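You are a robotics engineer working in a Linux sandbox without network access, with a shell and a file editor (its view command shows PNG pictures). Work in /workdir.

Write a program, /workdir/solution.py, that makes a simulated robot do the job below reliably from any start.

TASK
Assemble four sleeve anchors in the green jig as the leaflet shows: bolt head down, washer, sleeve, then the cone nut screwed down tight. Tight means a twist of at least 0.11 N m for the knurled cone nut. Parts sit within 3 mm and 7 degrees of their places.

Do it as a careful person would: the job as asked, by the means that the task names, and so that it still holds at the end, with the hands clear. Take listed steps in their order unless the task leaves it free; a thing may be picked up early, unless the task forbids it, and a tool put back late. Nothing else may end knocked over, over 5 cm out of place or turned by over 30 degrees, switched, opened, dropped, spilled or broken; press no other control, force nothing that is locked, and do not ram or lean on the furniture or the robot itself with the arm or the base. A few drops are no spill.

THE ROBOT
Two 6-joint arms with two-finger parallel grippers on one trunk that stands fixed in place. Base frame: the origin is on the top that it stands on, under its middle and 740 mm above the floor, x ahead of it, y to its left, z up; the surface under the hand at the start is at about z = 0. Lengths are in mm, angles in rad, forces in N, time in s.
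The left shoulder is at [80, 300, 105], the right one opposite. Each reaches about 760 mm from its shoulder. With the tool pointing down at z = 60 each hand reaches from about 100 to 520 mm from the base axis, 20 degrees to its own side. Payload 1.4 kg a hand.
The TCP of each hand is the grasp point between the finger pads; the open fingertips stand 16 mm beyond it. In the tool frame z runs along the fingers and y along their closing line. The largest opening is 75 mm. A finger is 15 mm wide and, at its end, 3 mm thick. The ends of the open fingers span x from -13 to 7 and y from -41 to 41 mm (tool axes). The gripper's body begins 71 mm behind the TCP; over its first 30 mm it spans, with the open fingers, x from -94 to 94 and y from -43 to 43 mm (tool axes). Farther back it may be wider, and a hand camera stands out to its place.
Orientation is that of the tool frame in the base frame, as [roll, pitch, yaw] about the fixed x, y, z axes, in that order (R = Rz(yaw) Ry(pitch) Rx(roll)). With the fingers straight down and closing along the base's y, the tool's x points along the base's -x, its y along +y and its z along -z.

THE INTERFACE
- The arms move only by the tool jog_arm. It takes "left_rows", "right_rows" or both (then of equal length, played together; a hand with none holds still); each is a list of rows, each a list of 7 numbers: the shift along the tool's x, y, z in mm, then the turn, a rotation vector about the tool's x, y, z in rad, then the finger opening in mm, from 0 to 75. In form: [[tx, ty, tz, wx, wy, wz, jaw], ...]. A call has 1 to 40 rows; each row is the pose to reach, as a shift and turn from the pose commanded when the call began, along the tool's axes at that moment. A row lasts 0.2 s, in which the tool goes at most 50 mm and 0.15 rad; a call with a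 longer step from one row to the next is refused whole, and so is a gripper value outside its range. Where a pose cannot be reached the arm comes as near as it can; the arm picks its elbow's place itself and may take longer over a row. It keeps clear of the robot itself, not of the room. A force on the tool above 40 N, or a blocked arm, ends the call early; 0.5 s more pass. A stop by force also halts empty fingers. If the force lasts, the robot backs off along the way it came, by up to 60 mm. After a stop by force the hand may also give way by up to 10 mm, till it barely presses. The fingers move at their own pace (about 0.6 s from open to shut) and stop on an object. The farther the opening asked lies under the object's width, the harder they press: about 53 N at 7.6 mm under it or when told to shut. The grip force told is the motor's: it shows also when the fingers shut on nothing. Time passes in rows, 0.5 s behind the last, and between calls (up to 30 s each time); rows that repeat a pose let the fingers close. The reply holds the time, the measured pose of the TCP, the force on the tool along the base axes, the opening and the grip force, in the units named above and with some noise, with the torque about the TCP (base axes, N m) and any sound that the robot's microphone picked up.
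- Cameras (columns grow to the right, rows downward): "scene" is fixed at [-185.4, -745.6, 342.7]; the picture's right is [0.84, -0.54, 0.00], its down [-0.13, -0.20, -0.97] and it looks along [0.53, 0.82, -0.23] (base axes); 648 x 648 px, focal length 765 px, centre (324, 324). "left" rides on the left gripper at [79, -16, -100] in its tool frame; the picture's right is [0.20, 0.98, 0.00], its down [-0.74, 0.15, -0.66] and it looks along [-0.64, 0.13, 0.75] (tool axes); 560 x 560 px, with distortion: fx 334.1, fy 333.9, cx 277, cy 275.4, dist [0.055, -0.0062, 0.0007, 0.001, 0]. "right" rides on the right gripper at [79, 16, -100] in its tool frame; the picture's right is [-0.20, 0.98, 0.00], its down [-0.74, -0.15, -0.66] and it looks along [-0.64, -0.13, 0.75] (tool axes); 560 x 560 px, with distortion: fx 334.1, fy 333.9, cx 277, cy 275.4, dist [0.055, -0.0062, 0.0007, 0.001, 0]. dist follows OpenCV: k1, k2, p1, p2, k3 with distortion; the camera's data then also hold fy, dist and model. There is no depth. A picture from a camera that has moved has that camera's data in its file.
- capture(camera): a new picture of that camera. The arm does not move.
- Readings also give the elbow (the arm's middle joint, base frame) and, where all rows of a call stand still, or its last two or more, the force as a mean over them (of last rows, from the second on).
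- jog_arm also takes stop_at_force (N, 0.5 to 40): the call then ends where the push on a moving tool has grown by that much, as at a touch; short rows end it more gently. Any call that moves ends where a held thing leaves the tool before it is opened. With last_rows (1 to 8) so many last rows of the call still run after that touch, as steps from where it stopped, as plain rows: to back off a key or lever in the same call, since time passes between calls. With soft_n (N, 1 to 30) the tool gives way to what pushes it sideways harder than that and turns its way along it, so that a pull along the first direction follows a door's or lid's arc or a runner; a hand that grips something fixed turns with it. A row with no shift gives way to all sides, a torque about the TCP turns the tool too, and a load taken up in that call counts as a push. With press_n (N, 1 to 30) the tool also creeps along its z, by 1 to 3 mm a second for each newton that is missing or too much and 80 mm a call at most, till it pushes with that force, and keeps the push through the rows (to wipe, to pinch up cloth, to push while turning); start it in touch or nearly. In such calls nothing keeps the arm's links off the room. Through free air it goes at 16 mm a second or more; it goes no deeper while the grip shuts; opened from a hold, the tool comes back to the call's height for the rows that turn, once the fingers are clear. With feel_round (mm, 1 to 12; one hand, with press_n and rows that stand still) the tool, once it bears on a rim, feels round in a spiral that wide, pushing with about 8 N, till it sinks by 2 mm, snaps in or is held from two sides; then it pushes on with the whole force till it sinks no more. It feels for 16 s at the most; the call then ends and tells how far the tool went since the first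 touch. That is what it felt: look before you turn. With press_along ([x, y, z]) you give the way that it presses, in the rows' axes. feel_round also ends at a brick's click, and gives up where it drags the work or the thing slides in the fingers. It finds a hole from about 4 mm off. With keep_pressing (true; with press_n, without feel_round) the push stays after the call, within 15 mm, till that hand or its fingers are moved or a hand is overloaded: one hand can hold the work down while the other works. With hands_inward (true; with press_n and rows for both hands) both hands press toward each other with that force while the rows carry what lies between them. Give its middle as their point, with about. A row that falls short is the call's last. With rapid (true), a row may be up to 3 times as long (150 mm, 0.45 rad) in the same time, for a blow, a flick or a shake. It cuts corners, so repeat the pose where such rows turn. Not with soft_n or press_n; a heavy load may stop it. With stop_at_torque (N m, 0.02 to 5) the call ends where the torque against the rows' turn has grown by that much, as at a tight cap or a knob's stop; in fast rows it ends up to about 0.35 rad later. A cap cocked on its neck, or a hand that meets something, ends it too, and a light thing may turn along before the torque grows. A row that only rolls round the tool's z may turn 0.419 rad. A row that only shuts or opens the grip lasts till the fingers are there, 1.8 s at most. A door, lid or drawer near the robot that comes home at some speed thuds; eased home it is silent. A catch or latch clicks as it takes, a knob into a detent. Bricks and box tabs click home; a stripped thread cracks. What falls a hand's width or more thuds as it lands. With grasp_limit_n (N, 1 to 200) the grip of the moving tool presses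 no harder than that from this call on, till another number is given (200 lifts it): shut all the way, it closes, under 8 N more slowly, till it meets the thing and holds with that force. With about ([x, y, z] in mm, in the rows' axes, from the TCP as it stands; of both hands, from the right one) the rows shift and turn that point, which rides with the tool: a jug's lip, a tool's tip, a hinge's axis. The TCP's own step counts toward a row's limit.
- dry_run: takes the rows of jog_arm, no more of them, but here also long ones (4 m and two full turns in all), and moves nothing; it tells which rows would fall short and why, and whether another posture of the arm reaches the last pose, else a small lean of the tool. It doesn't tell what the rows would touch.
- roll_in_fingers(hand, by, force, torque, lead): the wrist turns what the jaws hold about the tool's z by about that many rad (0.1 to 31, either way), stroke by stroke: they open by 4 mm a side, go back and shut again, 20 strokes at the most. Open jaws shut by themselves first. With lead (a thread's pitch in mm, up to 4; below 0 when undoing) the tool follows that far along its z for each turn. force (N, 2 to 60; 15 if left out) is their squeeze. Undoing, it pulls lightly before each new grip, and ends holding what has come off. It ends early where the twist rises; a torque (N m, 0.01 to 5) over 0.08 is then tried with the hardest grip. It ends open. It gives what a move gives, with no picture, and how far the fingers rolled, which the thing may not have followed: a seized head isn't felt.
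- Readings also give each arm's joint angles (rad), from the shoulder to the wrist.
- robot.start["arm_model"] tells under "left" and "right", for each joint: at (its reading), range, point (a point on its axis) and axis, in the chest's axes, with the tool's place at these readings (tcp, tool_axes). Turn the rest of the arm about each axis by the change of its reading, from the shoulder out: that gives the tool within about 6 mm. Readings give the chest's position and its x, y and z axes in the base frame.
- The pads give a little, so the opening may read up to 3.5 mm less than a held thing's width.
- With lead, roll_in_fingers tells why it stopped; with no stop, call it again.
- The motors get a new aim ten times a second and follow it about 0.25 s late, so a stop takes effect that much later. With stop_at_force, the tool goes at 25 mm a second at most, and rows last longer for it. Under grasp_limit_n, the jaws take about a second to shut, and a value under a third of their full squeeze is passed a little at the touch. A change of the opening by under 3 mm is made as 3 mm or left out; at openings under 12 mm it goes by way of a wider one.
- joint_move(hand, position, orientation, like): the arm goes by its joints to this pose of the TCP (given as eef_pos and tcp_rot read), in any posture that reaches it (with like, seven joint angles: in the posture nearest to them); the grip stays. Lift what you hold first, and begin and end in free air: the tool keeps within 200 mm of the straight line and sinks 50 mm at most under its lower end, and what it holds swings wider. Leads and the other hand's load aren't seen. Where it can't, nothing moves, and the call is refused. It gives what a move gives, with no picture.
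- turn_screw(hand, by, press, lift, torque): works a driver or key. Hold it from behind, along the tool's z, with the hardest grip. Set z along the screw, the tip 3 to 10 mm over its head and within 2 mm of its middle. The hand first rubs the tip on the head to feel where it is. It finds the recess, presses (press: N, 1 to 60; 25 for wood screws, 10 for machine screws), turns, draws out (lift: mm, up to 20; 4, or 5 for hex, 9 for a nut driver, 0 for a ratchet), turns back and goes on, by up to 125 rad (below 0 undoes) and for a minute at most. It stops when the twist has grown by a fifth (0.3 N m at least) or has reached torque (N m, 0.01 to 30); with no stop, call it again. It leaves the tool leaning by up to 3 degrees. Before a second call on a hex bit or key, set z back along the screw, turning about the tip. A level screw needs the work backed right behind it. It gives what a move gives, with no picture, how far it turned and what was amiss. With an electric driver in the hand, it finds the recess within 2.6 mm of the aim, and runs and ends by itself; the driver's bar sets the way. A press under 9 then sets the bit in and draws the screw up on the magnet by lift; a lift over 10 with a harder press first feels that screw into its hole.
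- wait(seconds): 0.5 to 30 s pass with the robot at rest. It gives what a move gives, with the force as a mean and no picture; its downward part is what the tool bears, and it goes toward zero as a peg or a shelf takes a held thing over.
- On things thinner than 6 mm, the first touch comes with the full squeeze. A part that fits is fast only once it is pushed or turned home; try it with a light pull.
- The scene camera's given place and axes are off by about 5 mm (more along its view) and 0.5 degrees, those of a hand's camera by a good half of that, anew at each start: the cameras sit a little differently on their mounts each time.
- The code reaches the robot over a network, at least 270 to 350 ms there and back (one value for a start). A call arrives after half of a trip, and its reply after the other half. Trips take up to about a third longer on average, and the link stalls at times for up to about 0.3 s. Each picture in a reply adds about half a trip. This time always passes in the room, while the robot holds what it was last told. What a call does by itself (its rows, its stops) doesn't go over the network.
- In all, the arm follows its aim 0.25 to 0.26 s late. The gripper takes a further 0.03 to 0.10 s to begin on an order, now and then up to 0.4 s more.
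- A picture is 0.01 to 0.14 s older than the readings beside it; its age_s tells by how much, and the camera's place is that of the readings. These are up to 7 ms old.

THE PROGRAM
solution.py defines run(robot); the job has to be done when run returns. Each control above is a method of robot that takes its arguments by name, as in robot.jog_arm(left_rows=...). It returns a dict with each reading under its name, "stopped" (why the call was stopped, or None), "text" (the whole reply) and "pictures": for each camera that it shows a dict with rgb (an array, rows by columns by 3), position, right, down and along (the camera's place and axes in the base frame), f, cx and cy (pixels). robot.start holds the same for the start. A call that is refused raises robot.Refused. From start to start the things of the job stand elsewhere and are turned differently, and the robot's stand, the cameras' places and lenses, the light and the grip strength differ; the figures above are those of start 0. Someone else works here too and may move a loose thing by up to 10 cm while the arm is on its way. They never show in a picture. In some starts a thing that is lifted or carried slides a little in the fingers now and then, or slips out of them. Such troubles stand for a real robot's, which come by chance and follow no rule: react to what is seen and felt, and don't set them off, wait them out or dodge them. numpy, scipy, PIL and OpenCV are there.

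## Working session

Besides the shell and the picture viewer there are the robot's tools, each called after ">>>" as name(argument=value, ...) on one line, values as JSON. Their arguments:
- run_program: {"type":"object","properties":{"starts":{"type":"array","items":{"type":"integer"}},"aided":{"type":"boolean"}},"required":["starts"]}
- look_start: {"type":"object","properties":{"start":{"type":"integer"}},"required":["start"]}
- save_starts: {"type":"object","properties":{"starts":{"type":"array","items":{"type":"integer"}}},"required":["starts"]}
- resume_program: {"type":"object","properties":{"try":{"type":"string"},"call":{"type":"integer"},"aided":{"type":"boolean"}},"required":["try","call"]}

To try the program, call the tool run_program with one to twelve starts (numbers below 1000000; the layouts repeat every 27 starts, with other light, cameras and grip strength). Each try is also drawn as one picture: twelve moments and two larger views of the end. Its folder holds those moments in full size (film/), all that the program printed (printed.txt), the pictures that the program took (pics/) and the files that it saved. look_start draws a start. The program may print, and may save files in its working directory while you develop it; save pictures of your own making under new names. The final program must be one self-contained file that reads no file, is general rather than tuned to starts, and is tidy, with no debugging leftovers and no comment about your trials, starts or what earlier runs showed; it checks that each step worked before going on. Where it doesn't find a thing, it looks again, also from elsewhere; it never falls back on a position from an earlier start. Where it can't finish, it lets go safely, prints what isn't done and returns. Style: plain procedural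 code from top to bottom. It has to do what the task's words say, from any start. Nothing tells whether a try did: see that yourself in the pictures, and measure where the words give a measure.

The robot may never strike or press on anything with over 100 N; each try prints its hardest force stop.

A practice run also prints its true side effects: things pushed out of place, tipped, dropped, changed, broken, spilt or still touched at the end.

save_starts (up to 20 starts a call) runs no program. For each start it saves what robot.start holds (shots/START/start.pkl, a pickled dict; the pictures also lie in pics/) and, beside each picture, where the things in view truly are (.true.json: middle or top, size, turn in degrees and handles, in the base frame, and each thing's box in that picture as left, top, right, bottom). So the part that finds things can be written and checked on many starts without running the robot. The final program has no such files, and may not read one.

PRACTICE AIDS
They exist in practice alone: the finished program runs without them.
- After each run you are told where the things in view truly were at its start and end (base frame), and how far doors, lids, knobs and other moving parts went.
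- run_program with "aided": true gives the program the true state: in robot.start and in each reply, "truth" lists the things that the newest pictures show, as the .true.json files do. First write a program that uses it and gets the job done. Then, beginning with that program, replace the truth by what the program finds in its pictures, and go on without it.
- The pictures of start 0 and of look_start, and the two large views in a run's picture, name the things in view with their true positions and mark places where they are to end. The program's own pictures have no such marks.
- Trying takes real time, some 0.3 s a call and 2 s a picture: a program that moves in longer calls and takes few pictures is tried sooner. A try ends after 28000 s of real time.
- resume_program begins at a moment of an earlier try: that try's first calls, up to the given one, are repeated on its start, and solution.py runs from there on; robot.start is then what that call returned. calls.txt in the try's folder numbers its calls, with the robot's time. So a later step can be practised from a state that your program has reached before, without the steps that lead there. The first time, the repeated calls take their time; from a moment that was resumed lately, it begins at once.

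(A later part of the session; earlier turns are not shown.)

```bash
cd /workdir; wc -l src/*.py; cat src/p1_base.py src/p3_motion.py
```

```text
   35 src/e2.py
   47 src/e3.py
   23 src/e4.py
   15 src/e5.py
   16 src/e6.py
   26 src/exp_base.py
   46 src/kin.py
  226 src/p1_base.py
  326 src/p2_vision.py
  247 src/p2b_locate.py
  201 src/p2c_parts.py
  258 src/p3_motion.py
  164 src/p4_plan.py
  177 src/p5_handle.py
   52 src/vis0.py
   31 src/zdev.py
 1890 total
"""Assemble four sleeve anchors in the green jig: bolts, washers, sleeves, then cone nuts.

Poses are 4 x 4 frames in the base frame, in mm. A part's frame has its origin in the middle of
its lower end and z along its axis. The arms' readings are off by millimetres and degrees, so every
picture of the jig and the two boards also corrects a model of each arm's errors.
"""
import cv2
import numpy as np
from scipy.spatial import ConvexHull
from scipy.spatial.transform import Rotation

HANDS = ("left", "right")
SIDE = {"left": -1.0, "right": 1.0}
DEG = np.pi / 180
X, Y, Z = np.eye(3)

arms = {}       # for each hand: its build, its last reading, the jaw order and the part it holds
world = {}      # the robot, the calibration, the fixtures and the parts that are known


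# ---------------------------------------------------------------- frames

def unit(v):
    return v / np.maximum(np.linalg.norm(v, axis=-1, keepdims=True), 1e-9)


def rot(vector):
    vector = np.array(vector, float)
    return Rotation.from_rotvec(vector.reshape(-1, 3)).as_matrix().reshape(vector.shape[:-1] + (3, 3))


def spin(axis, angle):
    return rot(np.asarray(angle, float)[..., None] * axis)


def rotvec(R):
    return Rotation.from_matrix(np.array(R).reshape(-1, 3, 3)).as_rotvec().reshape(R.shape[:-2] + (3,))


def frame(R=np.eye(3), p=(0, 0, 0)):
    p = np.asarray(p, float)
    T = np.zeros(np.broadcast_shapes(R.shape[:-2], p.shape[:-1]) + (4, 4))
    T[..., :3, :3], T[..., :3, 3], T[..., 3, 3] = R, p, 1
    return T


def inv(T):
    R = np.swapaxes(T[..., :3, :3], -1, -2)
    return frame(R, -(R @ T[..., :3, 3:])[..., 0])


def apply(T, points):
    """Points (n x 3) of the frame or frames T, in the outer frame."""
    return np.asarray(points, float) @ np.swapaxes(T[..., :3, :3], -1, -2) + T[..., None, :3, 3]


def local_points(T, points):
    return (points - T[:3, 3]) @ T[:3, :3]


def spot(T, point):
    return T[..., :3, :3] @ np.asarray(point, float) + T[..., :3, 3]


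def shifted(T, by):
    return frame(T[..., :3, :3], T[..., :3, 3] + by)


def nudged(T, step, pivot):
    """T turned by step[3:6] about the pivot and shifted by step[:3], along the outer axes."""
    R = rot(step[..., 3:6])
    return frame(R, pivot - (R @ pivot[..., None])[..., 0] + step[..., :3]) @ T


def gap(A, B):
    """The shift and the turn that lead from A to B."""
    turn = rotvec(B[..., :3, :3] @ np.swapaxes(A[..., :3, :3], -1, -2))
    return np.concatenate([B[..., :3, 3] - A[..., :3, 3], turn], -1)


def flat_pose(x, y, yaw, z=0.0):
    return frame(spin(Z, yaw), np.stack(np.broadcast_arrays(x, y, z), -1))


def wrap(angle, period=2 * np.pi):
    return (angle + period / 2) % period - period / 2


def grid(*axes):
    return np.stack(np.meshgrid(*axes, indexing="ij"), -1).reshape(-1, len(axes))


# ---------------------------------------------------------------- the arms and their errors

JOINTS = [0, 1, 3, 4, 5, 6]
CAMERA_MOUNT = {"left": frame(rot([-0.5992, -0.4879, 1.3038]), [78.7, -16.4, -100.2]),
                "right": frame(rot([-0.5144, -0.6326, 1.6897]), [78.7, 16.4, -100.2])}
LINK_WEIGHTS = np.array([1.2, 1.0, 0.45, 0.4, 0.7]) * 9.81e-3

# The calibration holds, for each arm, joint offsets, sag under load, play, the error of its foot and
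# that of its camera; behind the two arms follow x, y and yaw of each fixture.
OFFSET, SAG, PLAY, FOOT, MOUNT = (slice(0, 6), slice(6, 10), slice(10, 12), slice(12, 18), slice(18, 24))
ARM_MEAN = np.r_[np.zeros(6), np.array([0.05, 0.0, 0.3, 0.25, 0.15, 0.15]) * DEG, np.zeros(12)]
ARM_SPREAD = np.r_[np.array([0.9, 0.7, 0.8, 1.9, 1.9, 3.0, 0.04, 0.08, 0.15, 0.3, 0.1, 0.15]) * DEG,
                   5, 5, 2.5, np.array([0.7, 0.9, 0.2]) * DEG, 1.8, 1.8, 3.5, np.full(3, 0.2 * DEG)]
FIXTURES = ("jig", "rack", "board")
SLOT = {"left": np.arange(24), "right": np.arange(24, 48),
        "jig": np.arange(48, 51), "rack": np.arange(51, 54), "board": np.arange(54, 57)}


def set_up_arm(hand, start):
    """Link lengths and joint ranges, from the model that the robot gives of itself."""
    model = start["arm_model"][hand]
    at, points = np.array(model["at"])[JOINTS], np.array(model["point"])[JOINTS] + start["chest position"]
    axes, tool = np.array(model["axis"])[JOINTS], np.array(model["tool_axes"])
    tcp = np.array(model["tcp"]) + start["chest position"]
    centre = points[4] + axes[4] * ((points[3] - points[4]) @ axes[4])
    fore = points[3] - points[2]
    arms[hand] = dict(
        foot=np.r_[points[0, :2], points[1, 2]], neck=np.linalg.norm((points[1] - points[0])[:2]),
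        upper=np.linalg.norm(points[2] - points[1]), fore=np.linalg.norm(fore),
        wrist=np.linalg.norm(centre - points[3]), tool=tool @ (tcp - centre) * [1, 0, 1],
        crook=at[1] + at[2] - np.arctan2(fore @ np.cross(axes[1], Z), fore[2]),
        range=np.array(model["range"])[JOINTS], jaw=75.0, held=None, fix=np.eye(4))


def chain(hand, q):
    """The tool's pose, and a point and the axis of each joint, for ideal joints at the angles q."""
    arm, side = arms[hand], SIDE[hand]
    swing = spin(Z, side * q[..., 0])
    shoulder = arm["foot"] + swing[..., 0] * arm["neck"]
    elbow = shoulder + (swing @ spin(Y, q[..., 1]))[..., 2] * arm["upper"]
    wrist = elbow + (swing @ spin(Y, q[..., 1] + q[..., 2] - arm["crook"]))[..., 2] * arm["fore"]
    bend = swing @ spin(Y, q[..., 1] + q[..., 2] + q[..., 3])
    centre = wrist + bend[..., 2] * arm["wrist"]
    R = bend @ spin(X, side * (q[..., 4] - np.pi / 2)) @ spin(Z, side * q[..., 5])
    points = np.stack([arm["foot"] + 0 * elbow, shoulder, elbow, wrist, centre, centre], -2)
    axes = np.stack([side * swing[..., 2]] + [swing[..., 1]] * 3 + [side * bend[..., 0], side * R[..., 2]], -2)
    return frame(R, centre + R @ arm["tool"]), points, axes


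def ideal_angles(hand, T):
    """The joint angles of an ideal arm for the pose T, and by how many mm the pose is within its span."""
    arm, side = arms[hand], SIDE[hand]
    centre = spot(T, -arm["tool"]) - arm["foot"]
    swing = np.arctan2(centre[..., 1], centre[..., 0])
    R = spin(Z, -swing) @ T[..., :3, :3]
    bend = np.arctan2(R[..., 0, 2], R[..., 2, 2]) % (2 * np.pi)
    out = np.hypot(centre[..., 0], centre[..., 1]) - arm["neck"] - arm["wrist"] * np.sin(bend)
    up = centre[..., 2] - arm["wrist"] * np.cos(bend)
    a, b, span = arm["upper"], arm["fore"], np.hypot(out, up)
    shoulder = np.arctan2(out, up) - np.arccos(np.clip((a * a + span ** 2 - b * b) / (2 * a * span), -1, 1))
    elbow = np.arccos(np.clip((span ** 2 - a * a - b * b) / (2 * a * b), -1, 1)) + arm["crook"]
    R = spin(Y, -bend) @ R
    yaw, roll = np.arctan2(-R[..., 1, 2], R[..., 2, 2]), np.arctan2(-R[..., 0, 1], R[..., 0, 0])
    q = [side * swing, shoulder, elbow, bend - shoulder - elbow, np.pi / 2 + side * yaw, side * roll]
    return np.stack(q, -1), a + b - span


def gravity_torques(hand, q):
    T, points, axes = chain(hand, q)
    masses = np.stack([points[..., 1:3, :].mean(-2), points[..., 2:4, :].mean(-2), points[..., 3:5, :].mean(-2),
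                       points[..., 4, :], spot(T, [-40, 0, -85])], -2)
    lever = masses[..., None, :, :] - points[..., 1:5, None, :]
    moment = axes[..., 1:5, None, 1] * lever[..., 0] - axes[..., 1:5, None, 0] * lever[..., 1]
    return (moment * LINK_WEIGHTS * np.triu(np.ones((4, 5)))).sum(-1)


def joint_errors(hand, q, error):
    torque = gravity_torques(hand, q)
    off = error[..., OFFSET] + np.zeros_like(q)
    off[..., 1:5] += error[..., SAG] * torque
    off[..., 3:5] += error[..., PLAY] * np.tanh(torque[..., 2:] / 0.1)
    return off


def foot_error(hand, error):
    return nudged(np.eye(4), error[..., FOOT], arms[hand]["foot"] * [1, 1, 0.6])


def arm_error(hand):
    return world["state"][SLOT[hand]]


def modelled_pose(hand, q, error):
    return foot_error(hand, error) @ chain(hand, q + joint_errors(hand, q, error))[0]


def camera_mount(hand, error):
    return CAMERA_MOUNT[hand] @ nudged(np.eye(4), error[..., MOUNT], np.zeros(3))


def true_pose(hand, q=None):
    """Where the tool truly is: the error model, and what the last picture showed beyond it."""
    return modelled_pose(hand, arms[hand]["q"] if q is None else q, arm_error(hand)) @ arms[hand]["fix"]


def motor_angles(hand, T):
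    """The readings at which the tool truly stands at T, and how far inside the joints' ranges they lie."""
    error, limits = arm_error(hand), arms[hand]["range"]
    q, slack = ideal_angles(hand, inv(foot_error(hand, error)) @ T @ inv(arms[hand]["fix"]))
    q = q - joint_errors(hand, q - error[OFFSET], error)
    room = np.minimum(q - limits[:, 0], limits[:, 1] - q).min(-1)
    return q, np.minimum(room, (slack - 8) / 150)


def note_reading(reply):
    for hand in HANDS:
        read = frame(Rotation.from_euler("xyz", reply[hand + "_tcp_rot"]).as_matrix(), reply[hand + "_eef_pos"])
        arms[hand].update(read=read, q=ideal_angles(hand, read)[0], opening=reply[hand + "_opening"],
                          force=np.array(reply[hand + "_contact_force"]),
                          torque=np.array(reply[hand + "_ft_torque"]))
    return reply


def set_up(robot):
    world.update(robot=robot, state=np.r_[ARM_MEAN, ARM_MEAN, np.zeros(9)], found=set(), leaflet=None, parts=[],
                 ceiling=105.0, hints=[], random=np.random.default_rng(1),
                 spread=np.diag(np.r_[ARM_SPREAD, ARM_SPREAD, np.ones(9)] ** 2))
    for hand in HANDS:
        set_up_arm(hand, robot.start)
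    note_reading(robot.start)
    for arm in arms.values():
        arm["aim"] = arm["read"]



# ---------------------------------------------------------------- clearance
# The arm and its load are balls (x, y, z, radius). All else is blocks with rounded upright corners.

def balls_along(a, b, count):
    return np.linspace(a, b, count)


def finger_balls():
    """The tips are made a little thin: their place is known best, so they may come nearer to things."""
    levels = np.array([13.6, 10, 6, 1, -5, -12, -20, -29, -39, -50])
    radius = np.interp(-levels, [-14, 12, 40, 55], [1.7, 3.9, 9.6, 12.5])
    back = np.interp(-levels, [-15, 12, 38, 50], [-6.8, -28, -52, -78]) + radius
    rows = [balls_along([6.5 - r, r, z, r], [x, r, z, r], 5) for z, r, x in zip(levels, radius, back)]
    balls = np.vstack(rows + [[[-82, 8, -61, 9], [-82, 20, -61, 9]]])
    balls[balls[:, 2] > 0, 3] -= 1.5
    return balls


FINGER_BALLS = finger_balls()
BODY_BALLS = np.vstack([np.c_[grid([-82, -60, -38, -16, -3], [-31, -10, 10, 31]), np.tile([-74, 13], (20, 1))],
                        [[-44, 0, -105, 33], [-44, 0, -140, 33], [-78, 0, -100, 21]]])
PART_BALLS = {
    "bolt": np.vstack([balls_along([0, 0, 8, 6], [0, 0, 74.5, 6], 10), np.c_[polygon(7, 4, 6), np.full(6, 4)]]),
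    "washer": np.c_[polygon(13, 2, 14), np.full(14, 2)],
    "sleeve": np.vstack([balls_along([0, 0, 9, 9], [0, 0, 49, 9], 6)] + [np.c_[polygon(6, z, 6), np.full(6, 3)] for z in (3, 55)]),
    "nut": np.vstack([np.c_[polygon(4.4, 3, 6), np.full(6, 3)], np.c_[polygon(5.4, 16, 6), np.full(6, 4)], [[0, 0, 10, 9.3]]])}


def tool_balls(hand, opening, load=None):
    """The gripper and its camera, and a load (kind, pose in the tool's frame)."""
    finger, camera = FINGER_BALLS + [0, opening / 2, 0, 0], CAMERA_MOUNT[hand][:3, 3]
    balls = [finger, finger * [1, -1, 1, 1], BODY_BALLS, balls_along([-5, camera[1] / 3, -125, 8], [*camera, 8], 6),
             [[*(camera + [2, 0, -3]), 18]]]
    if load is not None:
        balls.append(np.c_[apply(load[1], PART_BALLS[load[0]][:, :3]), PART_BALLS[load[0]][:, 3]])
    return np.vstack(balls)


def link_balls(hand, q):
    points = chain(hand, q)[1]
    elbow, wrist, centre = points[..., 2, :], points[..., 3, :], points[..., 4, :]
    centres = np.stack([centre, wrist] + [wrist + (elbow - wrist) * share for share in (0.25, 0.5, 0.75, 1)], -2)
    return centres, np.array([50, 48, 40, 38, 42, 55.0])


def block(pose, half, corner=0.0, owner=None, tool_only=False):
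    half = np.array(half, float)
    return dict(back=inv(pose), middle=pose[:3, 3], half=half, corner=corner, owner=owner, tool_only=tool_only,
                extent=np.abs(pose[:3, :3]) @ half)


def column(pose, radius, low, high, owner=None, tool_only=False):
    middle = pose @ frame(p=[0, 0, (low + high) / 2])
    return block(middle, [radius, radius, (high - low) / 2], radius, owner, tool_only)


def part_blocks(part, pose):
    spans = {"bolt": [(6.2, 0, 80.5), (11, 0, 8)], "washer": [(15, 0, 4)], "sleeve": [(9, 0, 58)], "nut": [(9.4, 0, 20)]}
    return [column(pose, *span, owner=part) for span in spans[part["kind"]]]


def obstacles(hand):
    """All that the arm has to keep clear of. Till the table has been looked over, it keeps high and near."""
    other = HANDS[hand == "left"]
    blocks = [block(frame(p=[0, 0, -500]), [2000, 2000, 500 + world["ceiling"]], owner="table"),
              column(np.eye(4), 56, 0, 150), column(frame(p=[-20, 0, 0]), 50, 150, 800)]
    blocks += [column(frame(p=arms[name]["foot"] * [1, 1, 0]), 58, 0, 160, tool_only=name == hand) for name in HANDS]
    if world["leaflet"] is None:
        blocks.append(block(frame(p=[885, 0, 0]), [500, 2000, 2000]))
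    else:
        blocks.append(block(world["leaflet"] @ frame(spin(Y, LEAN)) @ frame(p=[96, 0, 130]), [100, 218, 160]))
    pieces = {"jig": [(0, 0, 105, 35, 20, 0)] + [(x, 0, 18, 18, 28, 18) for x in SOCKETS],
              "rack": [(0, 0, 115, 60, 12, 0), (0, 32, 110, 20, 28, 0)] + [(x, -32, 5, 5, 24, 5) for x in PEGS],
              "board": [(0, 0, 115, 60, 12, 0)] + [(x, y, 5, 5, top, 5) for x in PEGS for y, top in ((32, 31), (-32, 18))]}
    for name in sorted(world["found"]):
        blocks += [block(fixture_pose(name) @ frame(p=[x, y, top / 2]), [a, b, top / 2], corner, name)
                   for x, y, a, b, top, corner in pieces[name]]
    for part in world["parts"]:
        if part["pose"] is not None:
            blocks += part_blocks(part, part["pose"])
    blocks.append(block(true_pose(other) @ frame(p=[0, 0, -75]), [100, 70, 95], 40, other))
    blocks += [block(frame(p=centre), [radius] * 3, radius, other) for centre, radius in zip(*link_balls(other, arms[other]["q"]))]
    return blocks


def block_distance(box, points):
    local = np.abs(points @ box["back"][:3, :3].T + box["back"][:3, 3]) - box["half"]
    flat = local[..., :2] + box["corner"]
    side = np.linalg.norm(np.maximum(flat, 0), axis=-1) + np.minimum(flat.max(-1), 0) - box["corner"]
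    return np.hypot(np.maximum(side, 0), np.maximum(local[..., 2], 0)) + np.minimum(np.maximum(side, local[..., 2]), 0)


def clearances(hand, q, balls, blocks, far=25.0):
    """For each posture (rows) the clearance from each block, and last from the arm's own upper arm."""
    tool = apply(true_pose(hand, q), balls[:, :3])
    links, thick = link_balls(hand, q)
    out = np.full((len(q), len(blocks) + 1), far)
    for centres, radii, is_tool in ((tool, balls[:, 3], True), (links, thick, False)):
        low, high = (centres - radii[:, None]).min(1) - far, (centres + radii[:, None]).max(1) + far
        for k, box in enumerate(blocks):
            near = np.flatnonzero(((low < box["middle"] + box["extent"]) & (high > box["middle"] - box["extent"])).all(1))
            if len(near) and (is_tool or not box["tool_only"]):
                out[near, k] = np.minimum(out[near, k], (block_distance(box, centres[near]) - radii).min(1))
    points = chain(hand, q)[1]
    upper, offset = points[:, 2:3] - points[:, 1:2], tool - points[:, 1:2]
    share = np.clip((offset * upper).sum(-1) / (upper ** 2).sum(-1), 0, 1)
    out[:, -1] = np.minimum((np.linalg.norm(offset - share[..., None] * upper, axis=-1) - balls[:, 3]).min(1) - 48, far)
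    return out


def load_of(hand):
    part = arms[hand]["held"]
    return None if part is None else (part["kind"], part["grip"])


# ---------------------------------------------------------------- moving

class Trouble(Exception):
    """A step could not be done as planned."""


def play(hand, q, jaw=None, free=True, **options):
    """Take the arm through the postures q, one to a row. With free, the tool is known to touch nothing."""
    arm, reply = arms[hand], None
    arm["jaw"] = arm["jaw"] if jaw is None else float(np.clip(jaw, 0, 75))
    for first in range(0, len(q), 40):
        poses = chain(hand, np.array(q[first:first + 40]))[0]
        steps = inv(arm["aim"]) @ poses
        rows = np.c_[steps[:, :3, 3], rotvec(steps[:, :3, :3]), np.full(len(steps), arm["jaw"])]
        reply = note_reading(world["robot"].jog_arm(**{hand + "_rows": rows.tolist()}, **options))
        miss = gap(poses[-1], arm["read"])
        if reply["stopped"]:
            arm["aim"] = arm["read"]
            break
        arm["aim"] = nudged(poses[-1], miss * 0.25 * (free and np.abs(miss[:3]).max() < 6), poses[-1][:3, 3])
    return reply


def aimed(hand):
    return ideal_angles(hand, arms[hand]["aim"])[0]


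def paced(hand, path, step, turn=0.11):
    """Postures along a path of postures, one to a row, starting and ending gently."""
    poses = chain(hand, path)[0]
    moves = gap(poses[:-1], poses[1:])
    rows = np.maximum(np.linalg.norm(moves[:, :3], axis=1) / step, np.linalg.norm(moves[:, 3:], axis=1) / turn)
    rows = np.r_[0, np.cumsum(np.maximum(rows, np.abs(np.diff(path, axis=0)).max(1) / 0.14) + 1e-9)]
    count = int(rows[-1] + 1.9) if rows[-1] > 1 else 1
    speed = np.minimum(1, np.minimum(np.arange(count) + 1.2, count - np.arange(count)) / 2)
    along = np.cumsum(speed) / speed.sum() * rows[-1]
    return np.stack([np.interp(along, rows, joint) for joint in path.T], 1)


def straight(hand, A, B, count=12):
    """The postures, and the room that the joints have left, along a straight way of the tool."""
    way = gap(A, B)
    return motor_angles(hand, nudged(A, np.linspace(0, 1, count)[:, None] * way, A[:3, 3]))


def glide(hand, T, step=12.0, jaw=None, free=True, **options):
    """Move the tool in a straight line to the true pose T."""
    path, room = straight(hand, true_pose(hand, aimed(hand)), T)
    if room[-1] < -0.02:
        raise Trouble("a pose is out of reach")
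    limits = arms[hand]["range"]
    return play(hand, paced(hand, np.clip(path, limits[:, 0], limits[:, 1]), step), jaw, free, **options)


def way_through(corners, count=36):
    """A smooth path from the first to the last of four postures, drawn toward the middle two."""
    t = np.linspace(0, 1, count)[:, None]
    weights = np.hstack([(1 - t) ** 3, 3 * t * (1 - t) ** 2, 3 * t * t * (1 - t), t ** 3])
    return weights @ corners


def find_way(hand, goal, opening, margin=14.0):
    """A clear path of postures to the goal, or None. Near its ends it may be as close to things as they are."""
    start, limits, blocks = aimed(hand), arms[hand]["range"], obstacles(hand)
    balls = tool_balls(hand, opening, load_of(hand))
    ends = clearances(hand, np.array([start, goal]), balls, blocks)
    raise_tool, rng = np.array([0, -0.3, -0.05, 0.15, 0, 0]), world["random"]
    for scatter, count in ((0, 1), (0.05, 14), (0.15, 24), (0.3, 30), (0.5, 30)):
        shares = np.array([1, 2]) / 3 if count == 1 else np.sort(rng.uniform(-0.1, 1.1, (count, 2)))
        inner = start + shares.reshape(count, 2, 1) * (goal - start) + rng.normal(size=(count, 2, 6)) * scatter * [0.6, 0.6, 1, 1, 0.7, 1]
        inner += rng.uniform(0, 1, (count, 2, 1)) * raise_tool * (count > 1) * (1 + 3 * scatter)
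        inner = np.clip(inner, limits[:, 0] + 0.03, limits[:, 1] - 0.03)
        paths = way_through(np.concatenate([np.tile(start, (count, 1, 1)), inner, np.tile(goal, (count, 1, 1))], 1))
        places = chain(hand, paths)[0][..., :3, 3]
        strides = np.linalg.norm(np.diff(places, axis=1), axis=-1) + 60 * np.abs(np.diff(paths, axis=1)).max(-1)
        for k in np.argsort(strides.sum(1)):
            done = np.r_[0, np.cumsum(strides[k])]
            along = np.linspace(0, done[-1], int(done[-1] / 7) + 3)
            path = np.stack([np.interp(along, done, joint) for joint in paths[k].T], 1)
            need = np.minimum(ends[0] + 0.2 * along[:, None], ends[1] + 0.2 * along[::-1, None]) - 1.5
            need = np.minimum(np.minimum(need, margin), np.where(ends[0] < 0, ends[0] - 2, margin))
            if (clearances(hand, path, balls, blocks) >= need).all() and ideal_angles(hand, chain(hand, path)[0])[1].min() > 4:
                return path
    return None


def travel(hand, T, jaw=None):
    """Take the tool to the true pose T by a clear way."""
    arm = arms[hand]
    arm["fix"] = np.eye(4)
    goal, room = motor_angles(hand, T)
    path = find_way(hand, goal, max(arm["opening"], jaw or 0)) if room > -0.01 else None
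    if path is None:
        raise Trouble("there is no clear way")
    reply = play(hand, paced(hand, path, 30.0), jaw)
    if reply["stopped"] or np.linalg.norm(true_pose(hand)[:3, 3] - T[:3, 3]) > 10:
        raise Trouble("the arm did not get there: %s" % reply["stopped"])


def feasible(hand, poses, balls, blocks, margin):
    """The postures for many poses of the tool, and the least clearance of each; below 0 where out of reach."""
    q, room = motor_angles(hand, poses)
    clear, reach = np.full(len(q), -1.0), room > margin
    if reach.any():
        clear[reach] = clearances(hand, q[reach], balls, blocks).min(1)
    return q, clear, room


def effort(hand, q):
    return np.abs((q - arms[hand]["q"]) * [1.5, 1, 1, 1, 1, 0.7]).max(-1)


def view_poses(hand, target, distance, heading=None):
    """Tool poses that show the target, the best first. heading is the way that the camera should face."""
    rng, count = world["random"], 700
    lean = rng.normal(size=(count, 3)) * [0.3, 0.3, 0]
    R = rot(lean) @ spin(Z, rng.uniform(-np.pi, np.pi, count)) @ spin(Y, np.pi)
    mount = camera_mount(hand, arm_error(hand))
    ray = R @ mount[:3, :3] @ unit(np.array([0, -0.45, 1]))
    poses = frame(R, target - ray * distance * rng.uniform(0.85, 1.15, (count, 1)) - R @ mount[:3, 3])
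    q, clear, _ = feasible(hand, poses, tool_balls(hand, 75, load_of(hand)), obstacles(hand), 0.04)
    cost = 0.3 * effort(hand, q) + 1.2 * np.arccos(-ray[:, 2])
    if heading is not None:
        cost += 0.6 * np.abs(wrap(np.arctan2(-R[:, 1, 0], -R[:, 0, 0]) - heading))
    return [poses[k] for k in np.argsort(cost) if clear[k] > 16]


def look(hand, search=False):
    view = make_view(hand, world["robot"].capture(camera=hand)["pictures"][hand])
    locate(view, search)
    return view


def look_at(hand, target, distance, heading=None, search=False):
    """Go where the camera shows the target and take a picture. Gives None where the arm can't."""
    for T in view_poses(hand, np.array(target, float), distance, heading)[:3]:
        try:
            travel(hand, T, None if arms[hand]["held"] else 75)
        except Trouble:
            continue
        return look(hand, search)
    return None
```

```bash
cd /workdir; cat src/p4_plan.py src/p5_handle.py src/e6.py src/zdev.py
```

```text
# ---------------------------------------------------------------- choosing grips and poses

BITE = {"bolt": 66.0, "washer": 2.0, "sleeve": 45.0, "nut": 13.0}        # where on its axis a part is held
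SEAT = {"bolt": 20.55, "washer": 28.55, "sleeve": 32.55, "nut": 90.5}    # the height of its lower end in the jig
BOLT_TIP = SEAT["bolt"] + LENGTH["bolt"]
ENTRY = {"bolt": DIM["rim"], "washer": BOLT_TIP, "sleeve": BOLT_TIP, "nut": BOLT_TIP}
LET_GO = {"bolt": SEAT["bolt"] + 1, "washer": SEAT["washer"] + 14, "sleeve": SEAT["sleeve"] + 1.5, "nut": BOLT_TIP - 2}
HOVER = 20.0
LIFT = 38.0
NEED = 3.2


def grip_for(kind, pitch, depth):
    """A part's pose in the tool's frame. With a pitch above 0 an upright part has the camera's side down."""
    return frame(spin(Y, np.pi + pitch), [0, 0, depth]) @ frame(p=[0, 0, -BITE[kind]])


def jaw_for(kind, play=12.0):
    return 2 * RADIUS[kind] + play


def raised(T, by):
    return shifted(T, np.multiply.outer(by, Z))


def socket_pose(socket, height):
    return fixture_pose("jig") @ frame(p=[SOCKETS[socket], 0, height])


def turns_about(pose, grip):
    """The angles by which a grip can be turned about a part's axis: any if it stands, else those that keep the jaws level."""
    if abs(pose[2, 2]) > 0.7:
        return np.arange(0, 360, 10) * DEG
    angles = np.arange(0, 360, 1) * DEG
    tools = pose @ frame(spin(Z, angles)) @ inv(grip)
    return angles[tools[:, 2, 2].argmin()] + np.array([0, -8, 8]) * DEG


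def rate_poses(hand, poses, stages, blocks):
    """How fit each pose of the tool is, or -9. Each stage is a height above the pose, an opening and a load."""
    clear, room = np.full(len(poses), 25.0), np.full(len(poses), 1.0)
    for rise, _, _ in stages:
        room = np.minimum(room, motor_angles(hand, raised(poses, rise))[1])
    for rise, opening, load in stages:
        open_yet = (room > 0.035) & (clear > NEED)
        if open_yet.any():
            more = feasible(hand, raised(poses[open_yet], rise), tool_balls(hand, opening, load), blocks, 0.0)[1]
            clear[open_yet] = np.minimum(clear[open_yet], more)
    return np.where((room > 0.035) & (clear > NEED), np.minimum(clear, 12) / 8 + np.minimum(room, 0.16) * 3, -9.0)


def blocks_but(hand, part):
    """The obstacles without a part, and without the other arm, which makes way."""
    return [box for box in obstacles(hand) if box["owner"] is not part and box["owner"] not in HANDS]


def take_poses(hand, part, pose, grip, blocks):
    """The tool's poses for taking a part at a pose with a grip: angles about the part's axis, poses, ratings and openings."""
    kind, angles = part["kind"], turns_about(pose, grip)
    poses, load = pose @ frame(spin(Z, angles)) @ inv(grip), (part["kind"], grip)
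    rating, jaws = np.full(len(poses), -9.0), np.zeros(len(poses))
    for play, malus in ((12.0, 0.0), (7.0, 0.35)):
        jaw = jaw_for(kind, play)
        stages = [(0, jaw, None), (12, jaw, None), (25, jaw, None), (LIFT, jaw, load)]
        more = rate_poses(hand, poses, stages, blocks) - malus
        rating, jaws = np.maximum(rating, more), np.where(more > rating, jaw, jaws)
        if rating.max() > 1.4:
            break
    return angles, poses, rating - 0.05 * np.abs(poses[:, 2, 1]) / DEG, jaws


def put_poses(hand, part, goal, grip, blocks):
    """The tool's poses for setting a part down at the goal."""
    angles = turns_about(goal, grip)
    poses, jaw = goal @ frame(spin(Z, angles)) @ inv(grip), jaw_for(part["kind"], 10)
    stages = [(0, jaw, None), (15, jaw, None), (HOVER, jaw, (part["kind"], grip)), (LIFT, jaw, None)]
    return angles, poses, rate_poses(hand, poses, stages, blocks) - 0.05 * np.abs(poses[:, 2, 1]) / DEG


def seat_poses(hand, part, socket, grip, blocks):
    """The tool's poses at which it lets a part go in the jig. Those that show the camera much of the jig rate higher."""
    kind, goal = part["kind"], socket_pose(socket, LET_GO[part["kind"]])
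    angles = np.arange(0, 360, 60 if kind == "bolt" else 10) * DEG
    poses, jaw, top = goal @ frame(spin(Z, angles)) @ inv(grip), jaw_for(kind, 9), ENTRY[kind] - LET_GO[kind]
    stages = [(rise, jaw, None) for rise in np.linspace(0, max(top, 25), 4)] + [(top + HOVER, jaw, (kind, grip))]
    if kind == "washer":
        stages.append((top + HOVER + 5, jaw, None))
    others = [box for box in blocks if not (isinstance(box["owner"], dict) and box["owner"]["socket"] == socket)]
    rating = rate_poses(hand, poses, stages, others)
    own = [box for box in blocks if not any(box is other for other in others)]
    if own and rating.max() > 0:
        rating[feasible(hand, poses, tool_balls(hand, jaw + 4), own, 0.0)[1] < 2] = -9
    along = (inv(poses) @ fixture_pose("jig"))[:, :3, :]
    return angles, poses, rating + 0.25 * np.abs(along[:, 1, 0]) + 0.15 * np.clip(along[:, 0, 3] / 50, -1, 1)


def grips_for(kind, pose):
    """The grips that may take a part at a pose, each with a malus, the likeliest first."""
    if abs(pose[2, 2]) < 0.7:
        pitches = [50, 56, 44, 62, 38, 70, -50, -60, -40, -70]
    else:
        pitches = [0, 8, -8, 16, -16, 24, -24, 32, 40, 48]
    pitches = np.array(pitches if pose[2, 2] > -0.7 else [180 - pitch for pitch in (45, 55, 35, -45, -55)], float)
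    depths = (10.0, 12.5) if kind == "washer" else (7.0, 10.5, 12.0)
    grips = [(grip_for(kind, pitch * DEG, depth), 0.012 * abs(pitch - pitches[0]) + 0.06 * (depth - depths[0]))
             for pitch in pitches for depth in depths]
    return sorted(grips, key=lambda pair: pair[1])


def plan_seating(part, pose, socket, hands=HANDS):
    """The best hand, grip and pose for taking a part from a pose straight into a socket, or None."""
    best, kind = None, part["kind"]
    for hand in hands:
        blocks = blocks_but(hand, part)
        for grip, malus in grips_for(kind, pose):
            if best is not None and best["rating"] > 2.0 - malus or kind == "nut" and grip[2, 2] > -0.999:
                continue
            angles, poses, rating, jaws = take_poses(hand, part, pose, grip, blocks)
            for k in np.argsort(-rating)[:12 if kind == "bolt" else 1]:
                if rating[k] > 0 and (best is None or rating[k] - malus > best["rating"]):
                    held = grip @ frame(spin(Z, -angles[k]))
                    both = min(rating[k], seat_poses(hand, part, socket, held, blocks)[2].max()) - malus
                    if both > -1 and (best is None or both > best["rating"]):
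                        best = dict(hand=hand, grip=held, jaw=jaws[k], rating=both)
    return best


def free_spots(part):
    """Places on the table where a part can be stood for a while, nearest to the jig first."""
    points = np.c_[grid(np.arange(130, 381, 15.0), np.arange(-330, 331, 15.0)), np.full(17 * 45, 10.0)]
    room = np.min([block_distance(box, points) for box in blocks_but("left", part) if box["owner"] != "table"], 0)
    points, room = points[room > 24], room[room > 24]
    order = np.argsort(np.linalg.norm(points - fixture_pose("jig")[:3, 3], axis=1) - 2.5 * np.minimum(room, 60))
    return [frame(p=point * [1, 1, 0]) for point in points[order]]


def plan_relay(part, socket):
    """A hand, a grip and a place to stand a part from where it can be seated, or at least one that is nearer to that."""
    takes = []
    for hand in HANDS:
        blocks = blocks_but(hand, part)
        for grip, malus in grips_for(part["kind"], part["pose"]):
            angles, _, rating, jaws = take_poses(hand, part, part["pose"], grip, blocks)
            k = rating.argmax()
            if rating[k] > 0:
                takes.append((rating[k] - malus, malus, hand, grip @ frame(spin(Z, -angles[k])), jaws[k], blocks))
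    takes.sort(key=lambda take: -take[0])
    best, tried = None, 0
    for goal in free_spots(part):
        plans = []
        for rating, malus, hand, grip, jaw, blocks in takes:
            if not plans or rating > max(plan["rating"] for plan in plans):
                both = min(rating, put_poses(hand, part, goal, grip, blocks)[2].max() - malus)
                if both > -1:
                    plans.append(dict(hand=hand, grip=grip, jaw=jaw, goal=goal, rating=both))
        if plans:
            plan, onward = max(plans, key=lambda plan: plan["rating"]), plan_seating(part, goal, socket)
            plan["rating"] = plan["rating"] - 3 if onward is None else min(plan["rating"], onward["rating"])
            best = plan if best is None or plan["rating"] > best["rating"] else best
            tried += 1
            if best["rating"] > 1.3 - 0.08 * tried:
                break
    return best

# ---------------------------------------------------------------- handling

GRIP_FORCE = 25.0


def set_jaw(hand, jaw, rows=1):
    return play(hand, [aimed(hand)] * rows, jaw, free=False, grasp_limit_n=GRIP_FORCE)


def miss_at(hand, T, point):
    """How far a point that rides with the tool is from where the pose T would have it."""
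    return spot(true_pose(hand), point) - spot(T, point)


def settle(hand, T, point, within, rise=10.0):
    """Come down to the pose T, anew if need be, till a point that rides with the tool is within so many mm."""
    for attempt in range(4):
        here = true_pose(hand, aimed(hand))
        over = raised(T, max(min(here[2, 3] - T[2, 3], 25), rise))
        path = np.vstack([straight(hand, here, over, 4)[0], straight(hand, over, T, 8)[0]])
        play(hand, paced(hand, path, 7.0))
        miss = miss_at(hand, T, point)
        say("settle", attempt, miss)
        if np.hypot(*miss[:2]) < within * (1 + 0.25 * attempt) and abs(miss[2]) < 1.6:
            break
    return miss


def make_way(hand):
    """Have the other arm stand clear."""
    other = HANDS[hand == "left"]
    if not arms[other].get("parked"):
        for T in park_poses(other):
            try:
                travel(other, T, 75 if arms[other]["held"] is None else None)
            except Trouble:
                continue
            arms[other]["parked"] = True
            break
    arms[hand]["parked"] = False


def park_poses(hand):
    side = -SIDE[hand]
    return [chain(hand, np.array([SIDE[hand] * side * swing, -0.35, 1.25, 1.45, np.pi / 2, 0]))[0] for swing in (0.75, 0.5, 1.0)]


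def take(hand, part, grip, jaw):
    """Look at a part from just above, pick it up and see how it lies in the fingers."""
    kind, arm = part["kind"], arms[hand]
    make_way(hand)
    travel(hand, raised(part["pose"] @ inv(grip), LIFT), jaw + 14)
    view = look(hand)
    pose, good, shown = fit_part([view], kind, part["pose"], 2.0, part)
    say("take", hand, kind, view["fixtures"], "fit", gap(part["pose"], pose)[:3], round(good, 2), round(shown, 2))
    if good < 0.45:
        raise Trouble("the %s is not where it was" % kind)
    T = shifted(part["pose"], middle(kind, pose) - middle(kind, part["pose"])) @ inv(grip) if upright(pose) else pose @ inv(grip)
    part["pose"], arm["jaw"] = pose, jaw
    settle(hand, T, [0, 0, 8], 1.3)
    grip = inv(true_pose(hand)) @ pose
    reply = set_jaw(hand, 0)
    say("shut", arm["opening"], reply[hand + "_gripper_force"], miss_at(hand, T, [0, 0, 8]))
    if not -4 < arm["opening"] - 2 * RADIUS[kind] < 1.5:
        raise Trouble("the fingers missed the %s" % kind)
    bite = spot(grip, [0, 0, BITE[kind]])
    part.update(pose=None, grip=shifted(grip, [0, -bite[1], 0]))
    arm["held"] = part
    glide(hand, raised(T, LIFT), 8.0, free=False)
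    check_grip(hand, look(hand), 1.0, 3 * DEG)


def check_grip(hand, view, shift, pitch):
    part = arms[hand]["held"]
    grip, good = fit_grip(view, part, shift, pitch)
    change = gap(part["grip"], grip)
    say("grip", change[:3], change[3:] / DEG, round(good, 2), "open", arms[hand]["opening"])
    if good < 0.4:
        raise Trouble("the %s does not show in the fingers" % part["kind"])
    part["grip"] = grip


def stack_of(socket):
    return {part["kind"]: part for part in world["parts"] if part["socket"] == socket}


def seat(hand, socket):
    part = arms[hand]["held"]
    kind = part["kind"]
    angles, poses, rating = seat_poses(hand, part, socket, part["grip"], blocks_but(hand, part))
    angle = angles[(rating - 0.1 * effort(hand, motor_angles(hand, poses)[0])).argmax()]
    if rating.max() < 0:
        raise Trouble("the socket is out of reach")

    def tool_at(height, aim):
        return shifted(socket_pose(socket, height), aim) @ frame(spin(Z, angle)) @ inv(part["grip"])

    aim = np.zeros(3)
    travel(hand, tool_at(ENTRY[kind] + HOVER, aim))
    view = look(hand)
    check_grip(hand, view, 0.5, 1.5 * DEG)
    if kind != "bolt":
        bolt = stack_of(socket)["bolt"]
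        pose, good, shown = fit_part([view], "bolt", bolt["pose"], 0.4, bolt, 0.7 * DEG)
        say("bolt under", spot(pose, [0, 0, 80]) - socket_pose(socket, BOLT_TIP)[:3, 3], round(good, 2), round(shown, 2))
    say("seat", hand, kind, socket, view["fixtures"], arms[hand]["fix"][:3, 3])
    end = part["grip"][:3, 3]
    settle(hand, tool_at(ENTRY[kind] + 3.5, aim), end, 0.8)
    view = look(hand)
    say("hover", miss_at(hand, tool_at(ENTRY[kind] + 3.5, aim), end), arms[hand]["force"])
    for height in {"bolt": [LET_GO[kind]], "nut": [BOLT_TIP - 3]}.get(kind, [ENTRY[kind] - 9, LET_GO[kind]]):
        reply = glide(hand, tool_at(height, aim), 4.0 if height > ENTRY[kind] - 12 else 10.0, free=False)
        say("down", height, miss_at(hand, tool_at(height, aim), end), arms[hand]["force"], reply["stopped"])
        look(hand)
    if kind == "nut":
        for _ in range(3):
            reply = note_reading(world["robot"].roll_in_fingers(hand=hand, by=31, force=15, torque=0.16, lead=1.75))
            say(reply["text"])
            arms[hand].update(aim=arms[hand]["read"], jaw=arms[hand]["opening"])
            say("rolled", local_points(socket_pose(socket, 0), spot(true_pose(hand), end)))
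            look(hand)
            if "twist" in reply["text"] or "tight" in reply["text"]:
                break
    set_jaw(hand, jaw_for(kind, 9))
    part.update(pose=socket_pose(socket, SEAT[kind]) @ frame(spin(Z, angle)), socket=socket)
    arms[hand]["held"] = None
    here = true_pose(hand)
    glide(hand, raised(here, max(BOLT_TIP + 12 + (kind == "nut") * 14 + 16 - here[2, 3], 20)), 14.0)
    view = look(hand)
    pose, good, shown = fit_part([view], kind, part["pose"], 1.0, part, 2 * DEG)
    say("seated", kind, gap(part["pose"], pose) / [1, 1, 1, DEG, DEG, DEG], round(good, 2), round(shown, 2))


def put_down(hand, goal):
    part = arms[hand]["held"]
    kind = part["kind"]
    angles, poses, rating = put_poses(hand, part, goal, part["grip"], blocks_but(hand, part))
    angle = angles[(rating - 0.1 * effort(hand, motor_angles(hand, poses)[0])).argmax()]
    goal = goal @ frame(spin(Z, angle))
    make_way(hand)
    travel(hand, raised(goal @ inv(part["grip"]), HOVER + 10))
    check_grip(hand, look(hand), 0.5, 1.5 * DEG)
    T = goal @ inv(part["grip"])
    glide(hand, raised(T, -0.7), 5.0, free=False)
    say("put", miss_at(hand, T, part["grip"][:3, 3]), arms[hand]["force"])
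    part["pose"] = shifted(goal, miss_at(hand, T, part["grip"][:3, 3]) * [1, 1, 0])
    set_jaw(hand, jaw_for(kind, 10))
    arms[hand]["held"] = None
    glide(hand, raised(T, LIFT + 5), 10.0)
    pose, good, shown = fit_part([look(hand)], kind, part["pose"], 1.5, part)
    say("stood", gap(part["pose"], pose)[:3], round(good, 2), round(shown, 2))
    part["pose"] = pose


def survey():
    views = []
    for hand in HANDS:
        calibrate_mount(make_view(hand, world["robot"].start["pictures"][hand]))
    for hand, name, ys in (("left", "rack", (350, 470, 230)), ("left", "jig", (130, 20, 230)), ("right", "board", (-170, -60, -280))):
        for y in ys:
            if name not in world["found"]:
                views.append(look_at(hand, [240, y, 0], 330, 0.0, True))
        for heading in (-0.9, 0.9, 0.0):
            views.append(look_at(hand, fixture_pose(name)[:3, 3], 310, heading, True))
        if name == "jig":
            make_way("right")
    views.append(look_at("right", fixture_pose("jig")[:3, 3], 310, 0.6, True))
    views = [view for view in views if view is not None]
    for view in views:
        locate(view, learn=False)
    say("leaflet", find_leaflet(views), world["leaflet"][:2, 3], world["state"][48:])
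    for kind in KINDS:
        name = "rack" if kind in ("bolt", "washer") else "board"
        find_parts([view for view in views if name in view["fixtures"]], kind)
        say(kind, [middle(kind, part["pose"]).round() for part in world["parts"] if part["kind"] == kind])
    world["ceiling"] = 0.0

def run(robot):
    set_up(robot)
    survey()
    for kind in KINDS:
        for socket in (1, 2):
            parts = [p for p in world["parts"] if p["kind"] == kind and p["socket"] is None and upright(p["pose"])]
            part = min(parts, key=lambda p: np.linalg.norm(p["pose"][:3, 3] - fixture_pose("jig")[:3, 3]))
            plan = plan_seating(part, part["pose"], socket)
            if plan is None:
                plan = plan_relay(part, socket)
                take(plan["hand"], part, plan["grip"], plan["jaw"])
                put_down(plan["hand"], plan["goal"])
                plan = plan_seating(part, part["pose"], socket)
            take(plan["hand"], part, plan["grip"], plan["jaw"])
            seat(plan["hand"], socket)


# ---- development logging (not part of the final program)
import pickle, copy, time, traceback
_LOG = []
_run = run
def say(*a):
    with open('say.txt', 'a') as f: print('[%d %.0fs]' % (len(_LOG), _LOG[-1]['t']) if _LOG else '', *a, file=f)
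def _snap(): return copy.deepcopy(({a: b for a, b in world.items() if a not in ('robot', 'views', 'dbg')}, arms))
class _Robot:
    def __init__(s, robot): s.robot = robot; s.start = robot.start; s.Refused = robot.Refused; s.t = 0
    def __getattr__(s, name):
        def call(**k):
            snap = _snap() if name == 'capture' else None
            r = getattr(s.robot, name)(**k); s.t = r.get('t', s.t)
            e = {a: b for a, b in r.items() if a != 'pictures'}
            e['pictures'] = {c: {a: b for a, b in p.items() if a != 'rgb'} for c, p in r.get('pictures', {}).items()}
            _LOG.append(dict(name=name, args=k, reply=e, snap=snap, t=s.t, cpu=time.process_time()))
            if r.get('stopped'): say('STOPPED', r['stopped'])
            if name == 'jog_arm' and ('sound' in r['text'] or 'thud' in r['text'] or 'hear' in r['text']): say('SOUND', r['text'][-200:])
            return r
        return call
def run(robot):
    np.set_printoptions(precision=2, suppress=True, linewidth=200)
    try: _run(_Robot(robot))
    except Exception:
        say(traceback.format_exc()); print(traceback.format_exc()[-160:])
    finally:
        st = dict(robot.start); st['pictures'] = {c: {a: b for a, b in p.items() if a != 'rgb'} for c, p in st.get('pictures', {}).items()}
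        pickle.dump((st, _LOG, _snap()), open('log.pkl', 'wb'))
        print('cpu', round(time.process_time()), 'calls', len(_LOG))
```

```bash
cd /workdir; for s in 4 5 15; do echo "== $s"; grep -vE '^(left_|right_|chest)' runs/011_start$s/say.txt | awk '/take .* nut/{f=1} f' | cut -c1-200 | head -60; done
```

```text
== 4
[136 273s] take left nut ['jig', 'board'] fit [ 0.1  -0.03 -0.13] 0.73 1.04
[137 276s] settle 0 [-0.52 -0.59  2.48]
[138 277s] settle 1 [-1.6  -0.09  1.39]
[139 279s] shut 17.9 20.9 [-1.43  0.3   0.94]
[141 281s] grip [-0.02 -0.    0.2 ] [ 0.1 -0.3 -0. ] 0.82 open 17.9
[143 285s] grip [ 0.01 -0.    0.  ] [0.02 0.36 0.  ] 0.74 open 17.9
[143 285s] bolt under [-0.17 -0.09 -0.48] 0.71 0.24
[143 285s] seat left nut 1 ['jig', 'board'] [-0.04  0.08  0.1 ]
[144 287s] settle 0 [1.72 0.04 0.29]
[145 289s] settle 1 [ 0.58 -0.66  0.06]
[146 289s] hover [ 0.33 -0.27  0.2 ] [ 0.  -0.4  0.7]
[147 292s] down 97.95 [0.34 0.27 1.19] [ 0.7 -0.4  2.4] None
[149 358s] t: 358.3
fingers rolled: 17.453
strokes: 7
[149 358s] rolled [ 1.69 -9.26 94.7 ]
[151 425s] t: 425.1
fingers rolled: 15.708
strokes: 6
[151 425s] rolled [ -0.49 -22.45  87.69]
[153 444s] STOPPED the grip shut on nothing
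[153 444s] t: 444.5
fingers rolled: 0.0
strokes: 0
stopped: the grip shut on nothing
[153 444s] rolled [  1.69 -22.58  83.26]
[157 448s] seated nut [ 0.04 -0.58 -0.14 -0.86 -0.74  0.  ] 0.74 0.93
[160 459s] take right nut ['board'] fit [-0.18 -0.1  -0.07] 0.8 1.04
[161 462s] settle 0 [0.82 1.98 0.08]
[162 463s] settle 1 [1.23 1.58 0.18]
[163 465s] settle 2 [ 0.33  1.47 -0.33]
[164 467s] shut 17.6 21.1 [ 1.02  1.98 -0.93]
[166 469s] grip [0.06 0.09 0.19] [-0.03  0.61 -0.  ] 0.7 open 17.6
[168 472s] grip [-0.03 -0.    0.15] [ 0.12 -0.22 -0.  ] 0.75 open 17.6
[169 476s] put [0.48 0.23 0.03] [-2.5 -1.3  0.3]
[172 479s] stood [-0.72  0.25  0.06] 0.82 1.04
[175 491s] take left nut ['board', 'jig'] fit [-0.53 -0.15 -0.17] 0.75 1.04
[176 494s] settle 0 [-1.16  0.29  2.1 ]
[177 496s] settle 1 [-0.79  0.14  0.92]
[178 497s] shut 17.9 20.9 [-0.78  0.33 -0.84]
[180 499s] grip [-0.87  0.17 -1.01] [-0.05 -0.19  0.  ] 0.77 open 17.9
[182 502s] grip [ 0.08 -0.02 -0.08] [-0.1   0.64  0.  ] 0.78 open 17.9
[182 502s] bolt under [ 0.11 -0.15 -0.35] 0.71 0.24
[182 502s] seat left nut 2 ['jig', 'board', 'rack'] [-0.17 -0.16 -0.11]
[183 505s] settle 0 [-0.83  0.57 -0.25]
[184 506s] settle 1 [-0.98  0.07 -0.04]
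[185 506s] hover [-0.86  0.65  0.17] [ 1.8 -0.2  1.2]
[186 509s] down 97.95 [-0.54  0.26  1.17] [ 0.2 -0.4 -1.6] None
[188 575s] t: 575.1
fingers rolled: 17.453
strokes: 7
[188 575s] rolled [  5.2  -10.15  90.42]
[190 636s] t: 635.6
fingers rolled: 9.425
strokes: 4
[190 636s] rolled [ 5.25 -4.95 86.1 ]
[192 690s] STOPPED the twist at the wrist rose to the torque asked for
[192 690s] t: 689.5
fingers rolled: 8.604
strokes: 5
== 5
[131 251s] take right nut ['board'] fit [ 0.07  0.05 -0.07] 0.71 1.04
[132 254s] settle 0 [-0.48  1.01  1.12]
[133 256s] shut 18.2 24.6 [-0.06  0.1   0.14]
[135 258s] grip [-0.74 -0.02 -0.33] [-0.07 -0.69  0.  ] 0.8 open 18.2
[137 263s] grip [ 0.06  0.04 -0.03] [ 0.06 -0.02  0.  ] 0.72 open 18.2
[137 263s] bolt under [-0.06 -0.02 -0.37] 0.64 0.19
[137 263s] seat right nut 1 ['jig', 'rack'] [ 0.45  0.12 -0.07]
[138 265s] settle 0 [ 0.23 -1.36 -0.39]
[139 267s] settle 1 [ 0.33 -1.05 -0.69]
[140 269s] settle 2 [ 0.8  -0.36  0.41]
[141 269s] hover [ 0.39 -0.27  0.65] [0.5 0.6 1.1]
[142 271s] down 97.95 [-0.22 -0.57  0.75] [0.7 1.  4.8] None
[144 336s] t: 335.7
fingers rolled: 13.666
strokes: 8
[144 336s] rolled [ -0.51   3.27 100.13]
[146 396s] t: 396.2
fingers rolled: 7.156
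strokes: 7
[146 396s] rolled [ 0.28  8.37 97.44]
[148 453s] STOPPED the grip shut on nothing
[148 453s] t: 453.2
fingers rolled: 4.014
strokes: 5
stopped: the grip shut on nothing
[148 453s] rolled [ 4.98 15.06 95.48]
[150 455s] Traceback (most recent call last):
  File "solution.py", line 1640, in run
    try: _run(_Robot(robot))
         ~~~~^^^^^^^^^^^^^^^
  File "solution.py", line 1615, in run
    seat(plan["hand"], socket)
    ~~~~^^^^^^^^^^^^^^^^^^^^^^
  File "solution.py", line 1551, in seat
    glide(hand, raised(here, max(BOLT_TIP + 12 + (kind == "nut") * 14 + 16 - here[2, 3], 20)), 14.0)
    ~~~~~^^^^^^^^^^^^^^^^^^^^^^^^^^^^^^^^^^^^^^^^^^^^^^^^^^^^^^^^^^^^^^^^^^^^^^^^^^^^^^^^^^^^^^^^^^^
  File "solution.py", line 1166, in glide
    raise Trouble("a pose is out of reach")
<run_path>.Trouble: a pose is out of reach

== 15
[150 284s] take right nut ['board', 'jig'] fit [ 0.01 -0.23 -0.03] 0.79 1.04
[151 287s] settle 0 [-0.69  0.22 -0.18]
[152 288s] shut 17.5 23.0 [-1.   -0.26 -0.28]
[154 290s] grip [-0.02 -0.05  0.13] [ 0.07 -0.28 -0.  ] 0.78 open 17.5
[156 294s] grip [-0.08 -0.04  0.01] [ 0.06 -0.45  0.  ] 0.7 open 17.5
[156 294s] bolt under [ 0.16 -0.18 -0.47] 0.66 0.2
[156 294s] seat right nut 1 ['jig', 'rack'] [ 0.32 -0.36 -0.09]
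[157 296s] settle 0 [-0.35 -0.9  -0.69]
[158 298s] settle 1 [-0.31 -0.09  1.49]
[159 298s] hover [-0.32 -0.49  1.61] [ 1.1 -0.1  0.4]
[160 300s] down 97.95 [ 0.23 -0.43  0.96] [0.8 2.7 7.2] None
[162 365s] t: 364.8
fingers rolled: 17.977
strokes: 7
[162 365s] rolled [ -6.47  -0.64 102.7 ]
[164 391s] STOPPED the grip shut on nothing
[164 391s] t: 390.8
fingers rolled: 0.157
strokes: 1
stopped: the grip shut on nothing
[164 391s] rolled [-6.79 -0.24 99.71]
[166 394s] STOPPED the jaws are shut, and hold nothing
[166 394s] t: 393.8
fingers rolled: 0.0
strokes: 0
stopped: the jaws are shut, and hold nothing
[166 394s] rolled [-6.93 -0.17 99.62]
[170 397s] seated nut [ 0.55 -0.32 -0.06 -0.1  -0.18 -0.  ] 0.52 1.02
[172 401s] take right nut ['board', 'jig'] fit [ 0.04 -0.35 -0.15] 0.8 1.04
[173 404s] settle 0 [-0.29 -0.41  0.21]
[174 405s] shut 17.5 24.0 [-0.48 -0.52 -0.12]
[176 407s] grip [-0.46 -0.14 -0.36] [ 0.02 -0.72  0.  ] 0.74 open 17.5
[178 411s] grip [0.02 0.03 0.01] [-0.05  0.03 -0.  ] 0.7 open 17.5
[178 411s] bolt under [-0.33  0.02 -0.51] 0.69 0.24
[178 411s] seat right nut 2 ['jig', 'rack', 'board'] [-0.37 -0.64 -0.15]
[179 413s] settle 0 [ 0.02 -0.74 -0.51]
[180 413s] hover [-0.34 -1.13 -0.98] [1.6 0.9 0. ]
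[181 415s] down 97.95 [1.11 0.12 1.11] [1.4 0.  1. ] None
[183 492s] t: 491.6
fingers rolled: 15.184
strokes: 7
[183 492s] rolled [ -1.21  -0.28 104.96]
[185 537s] STOPPED the grip shut on nothing
[185 537s] t: 537.0
fingers rolled: 5.131
strokes: 4
stopped: the grip shut on nothing
[185 537s] rolled [ -3.95   1.13 105.98]
[187 540s] STOPPED the jaws are shut, and hold nothing
[187 540s] t: 539.8
fingers rolled: 0.0
strokes: 0
stopped: the jaws are shut, and hold nothing
[187 540s] rolled [ -3.2    1.04 106.25]
[191 543s] seated nut [ 0.43  0.14  0.07 -0.26 -0.99  0.  ] 0.48 1.02
```

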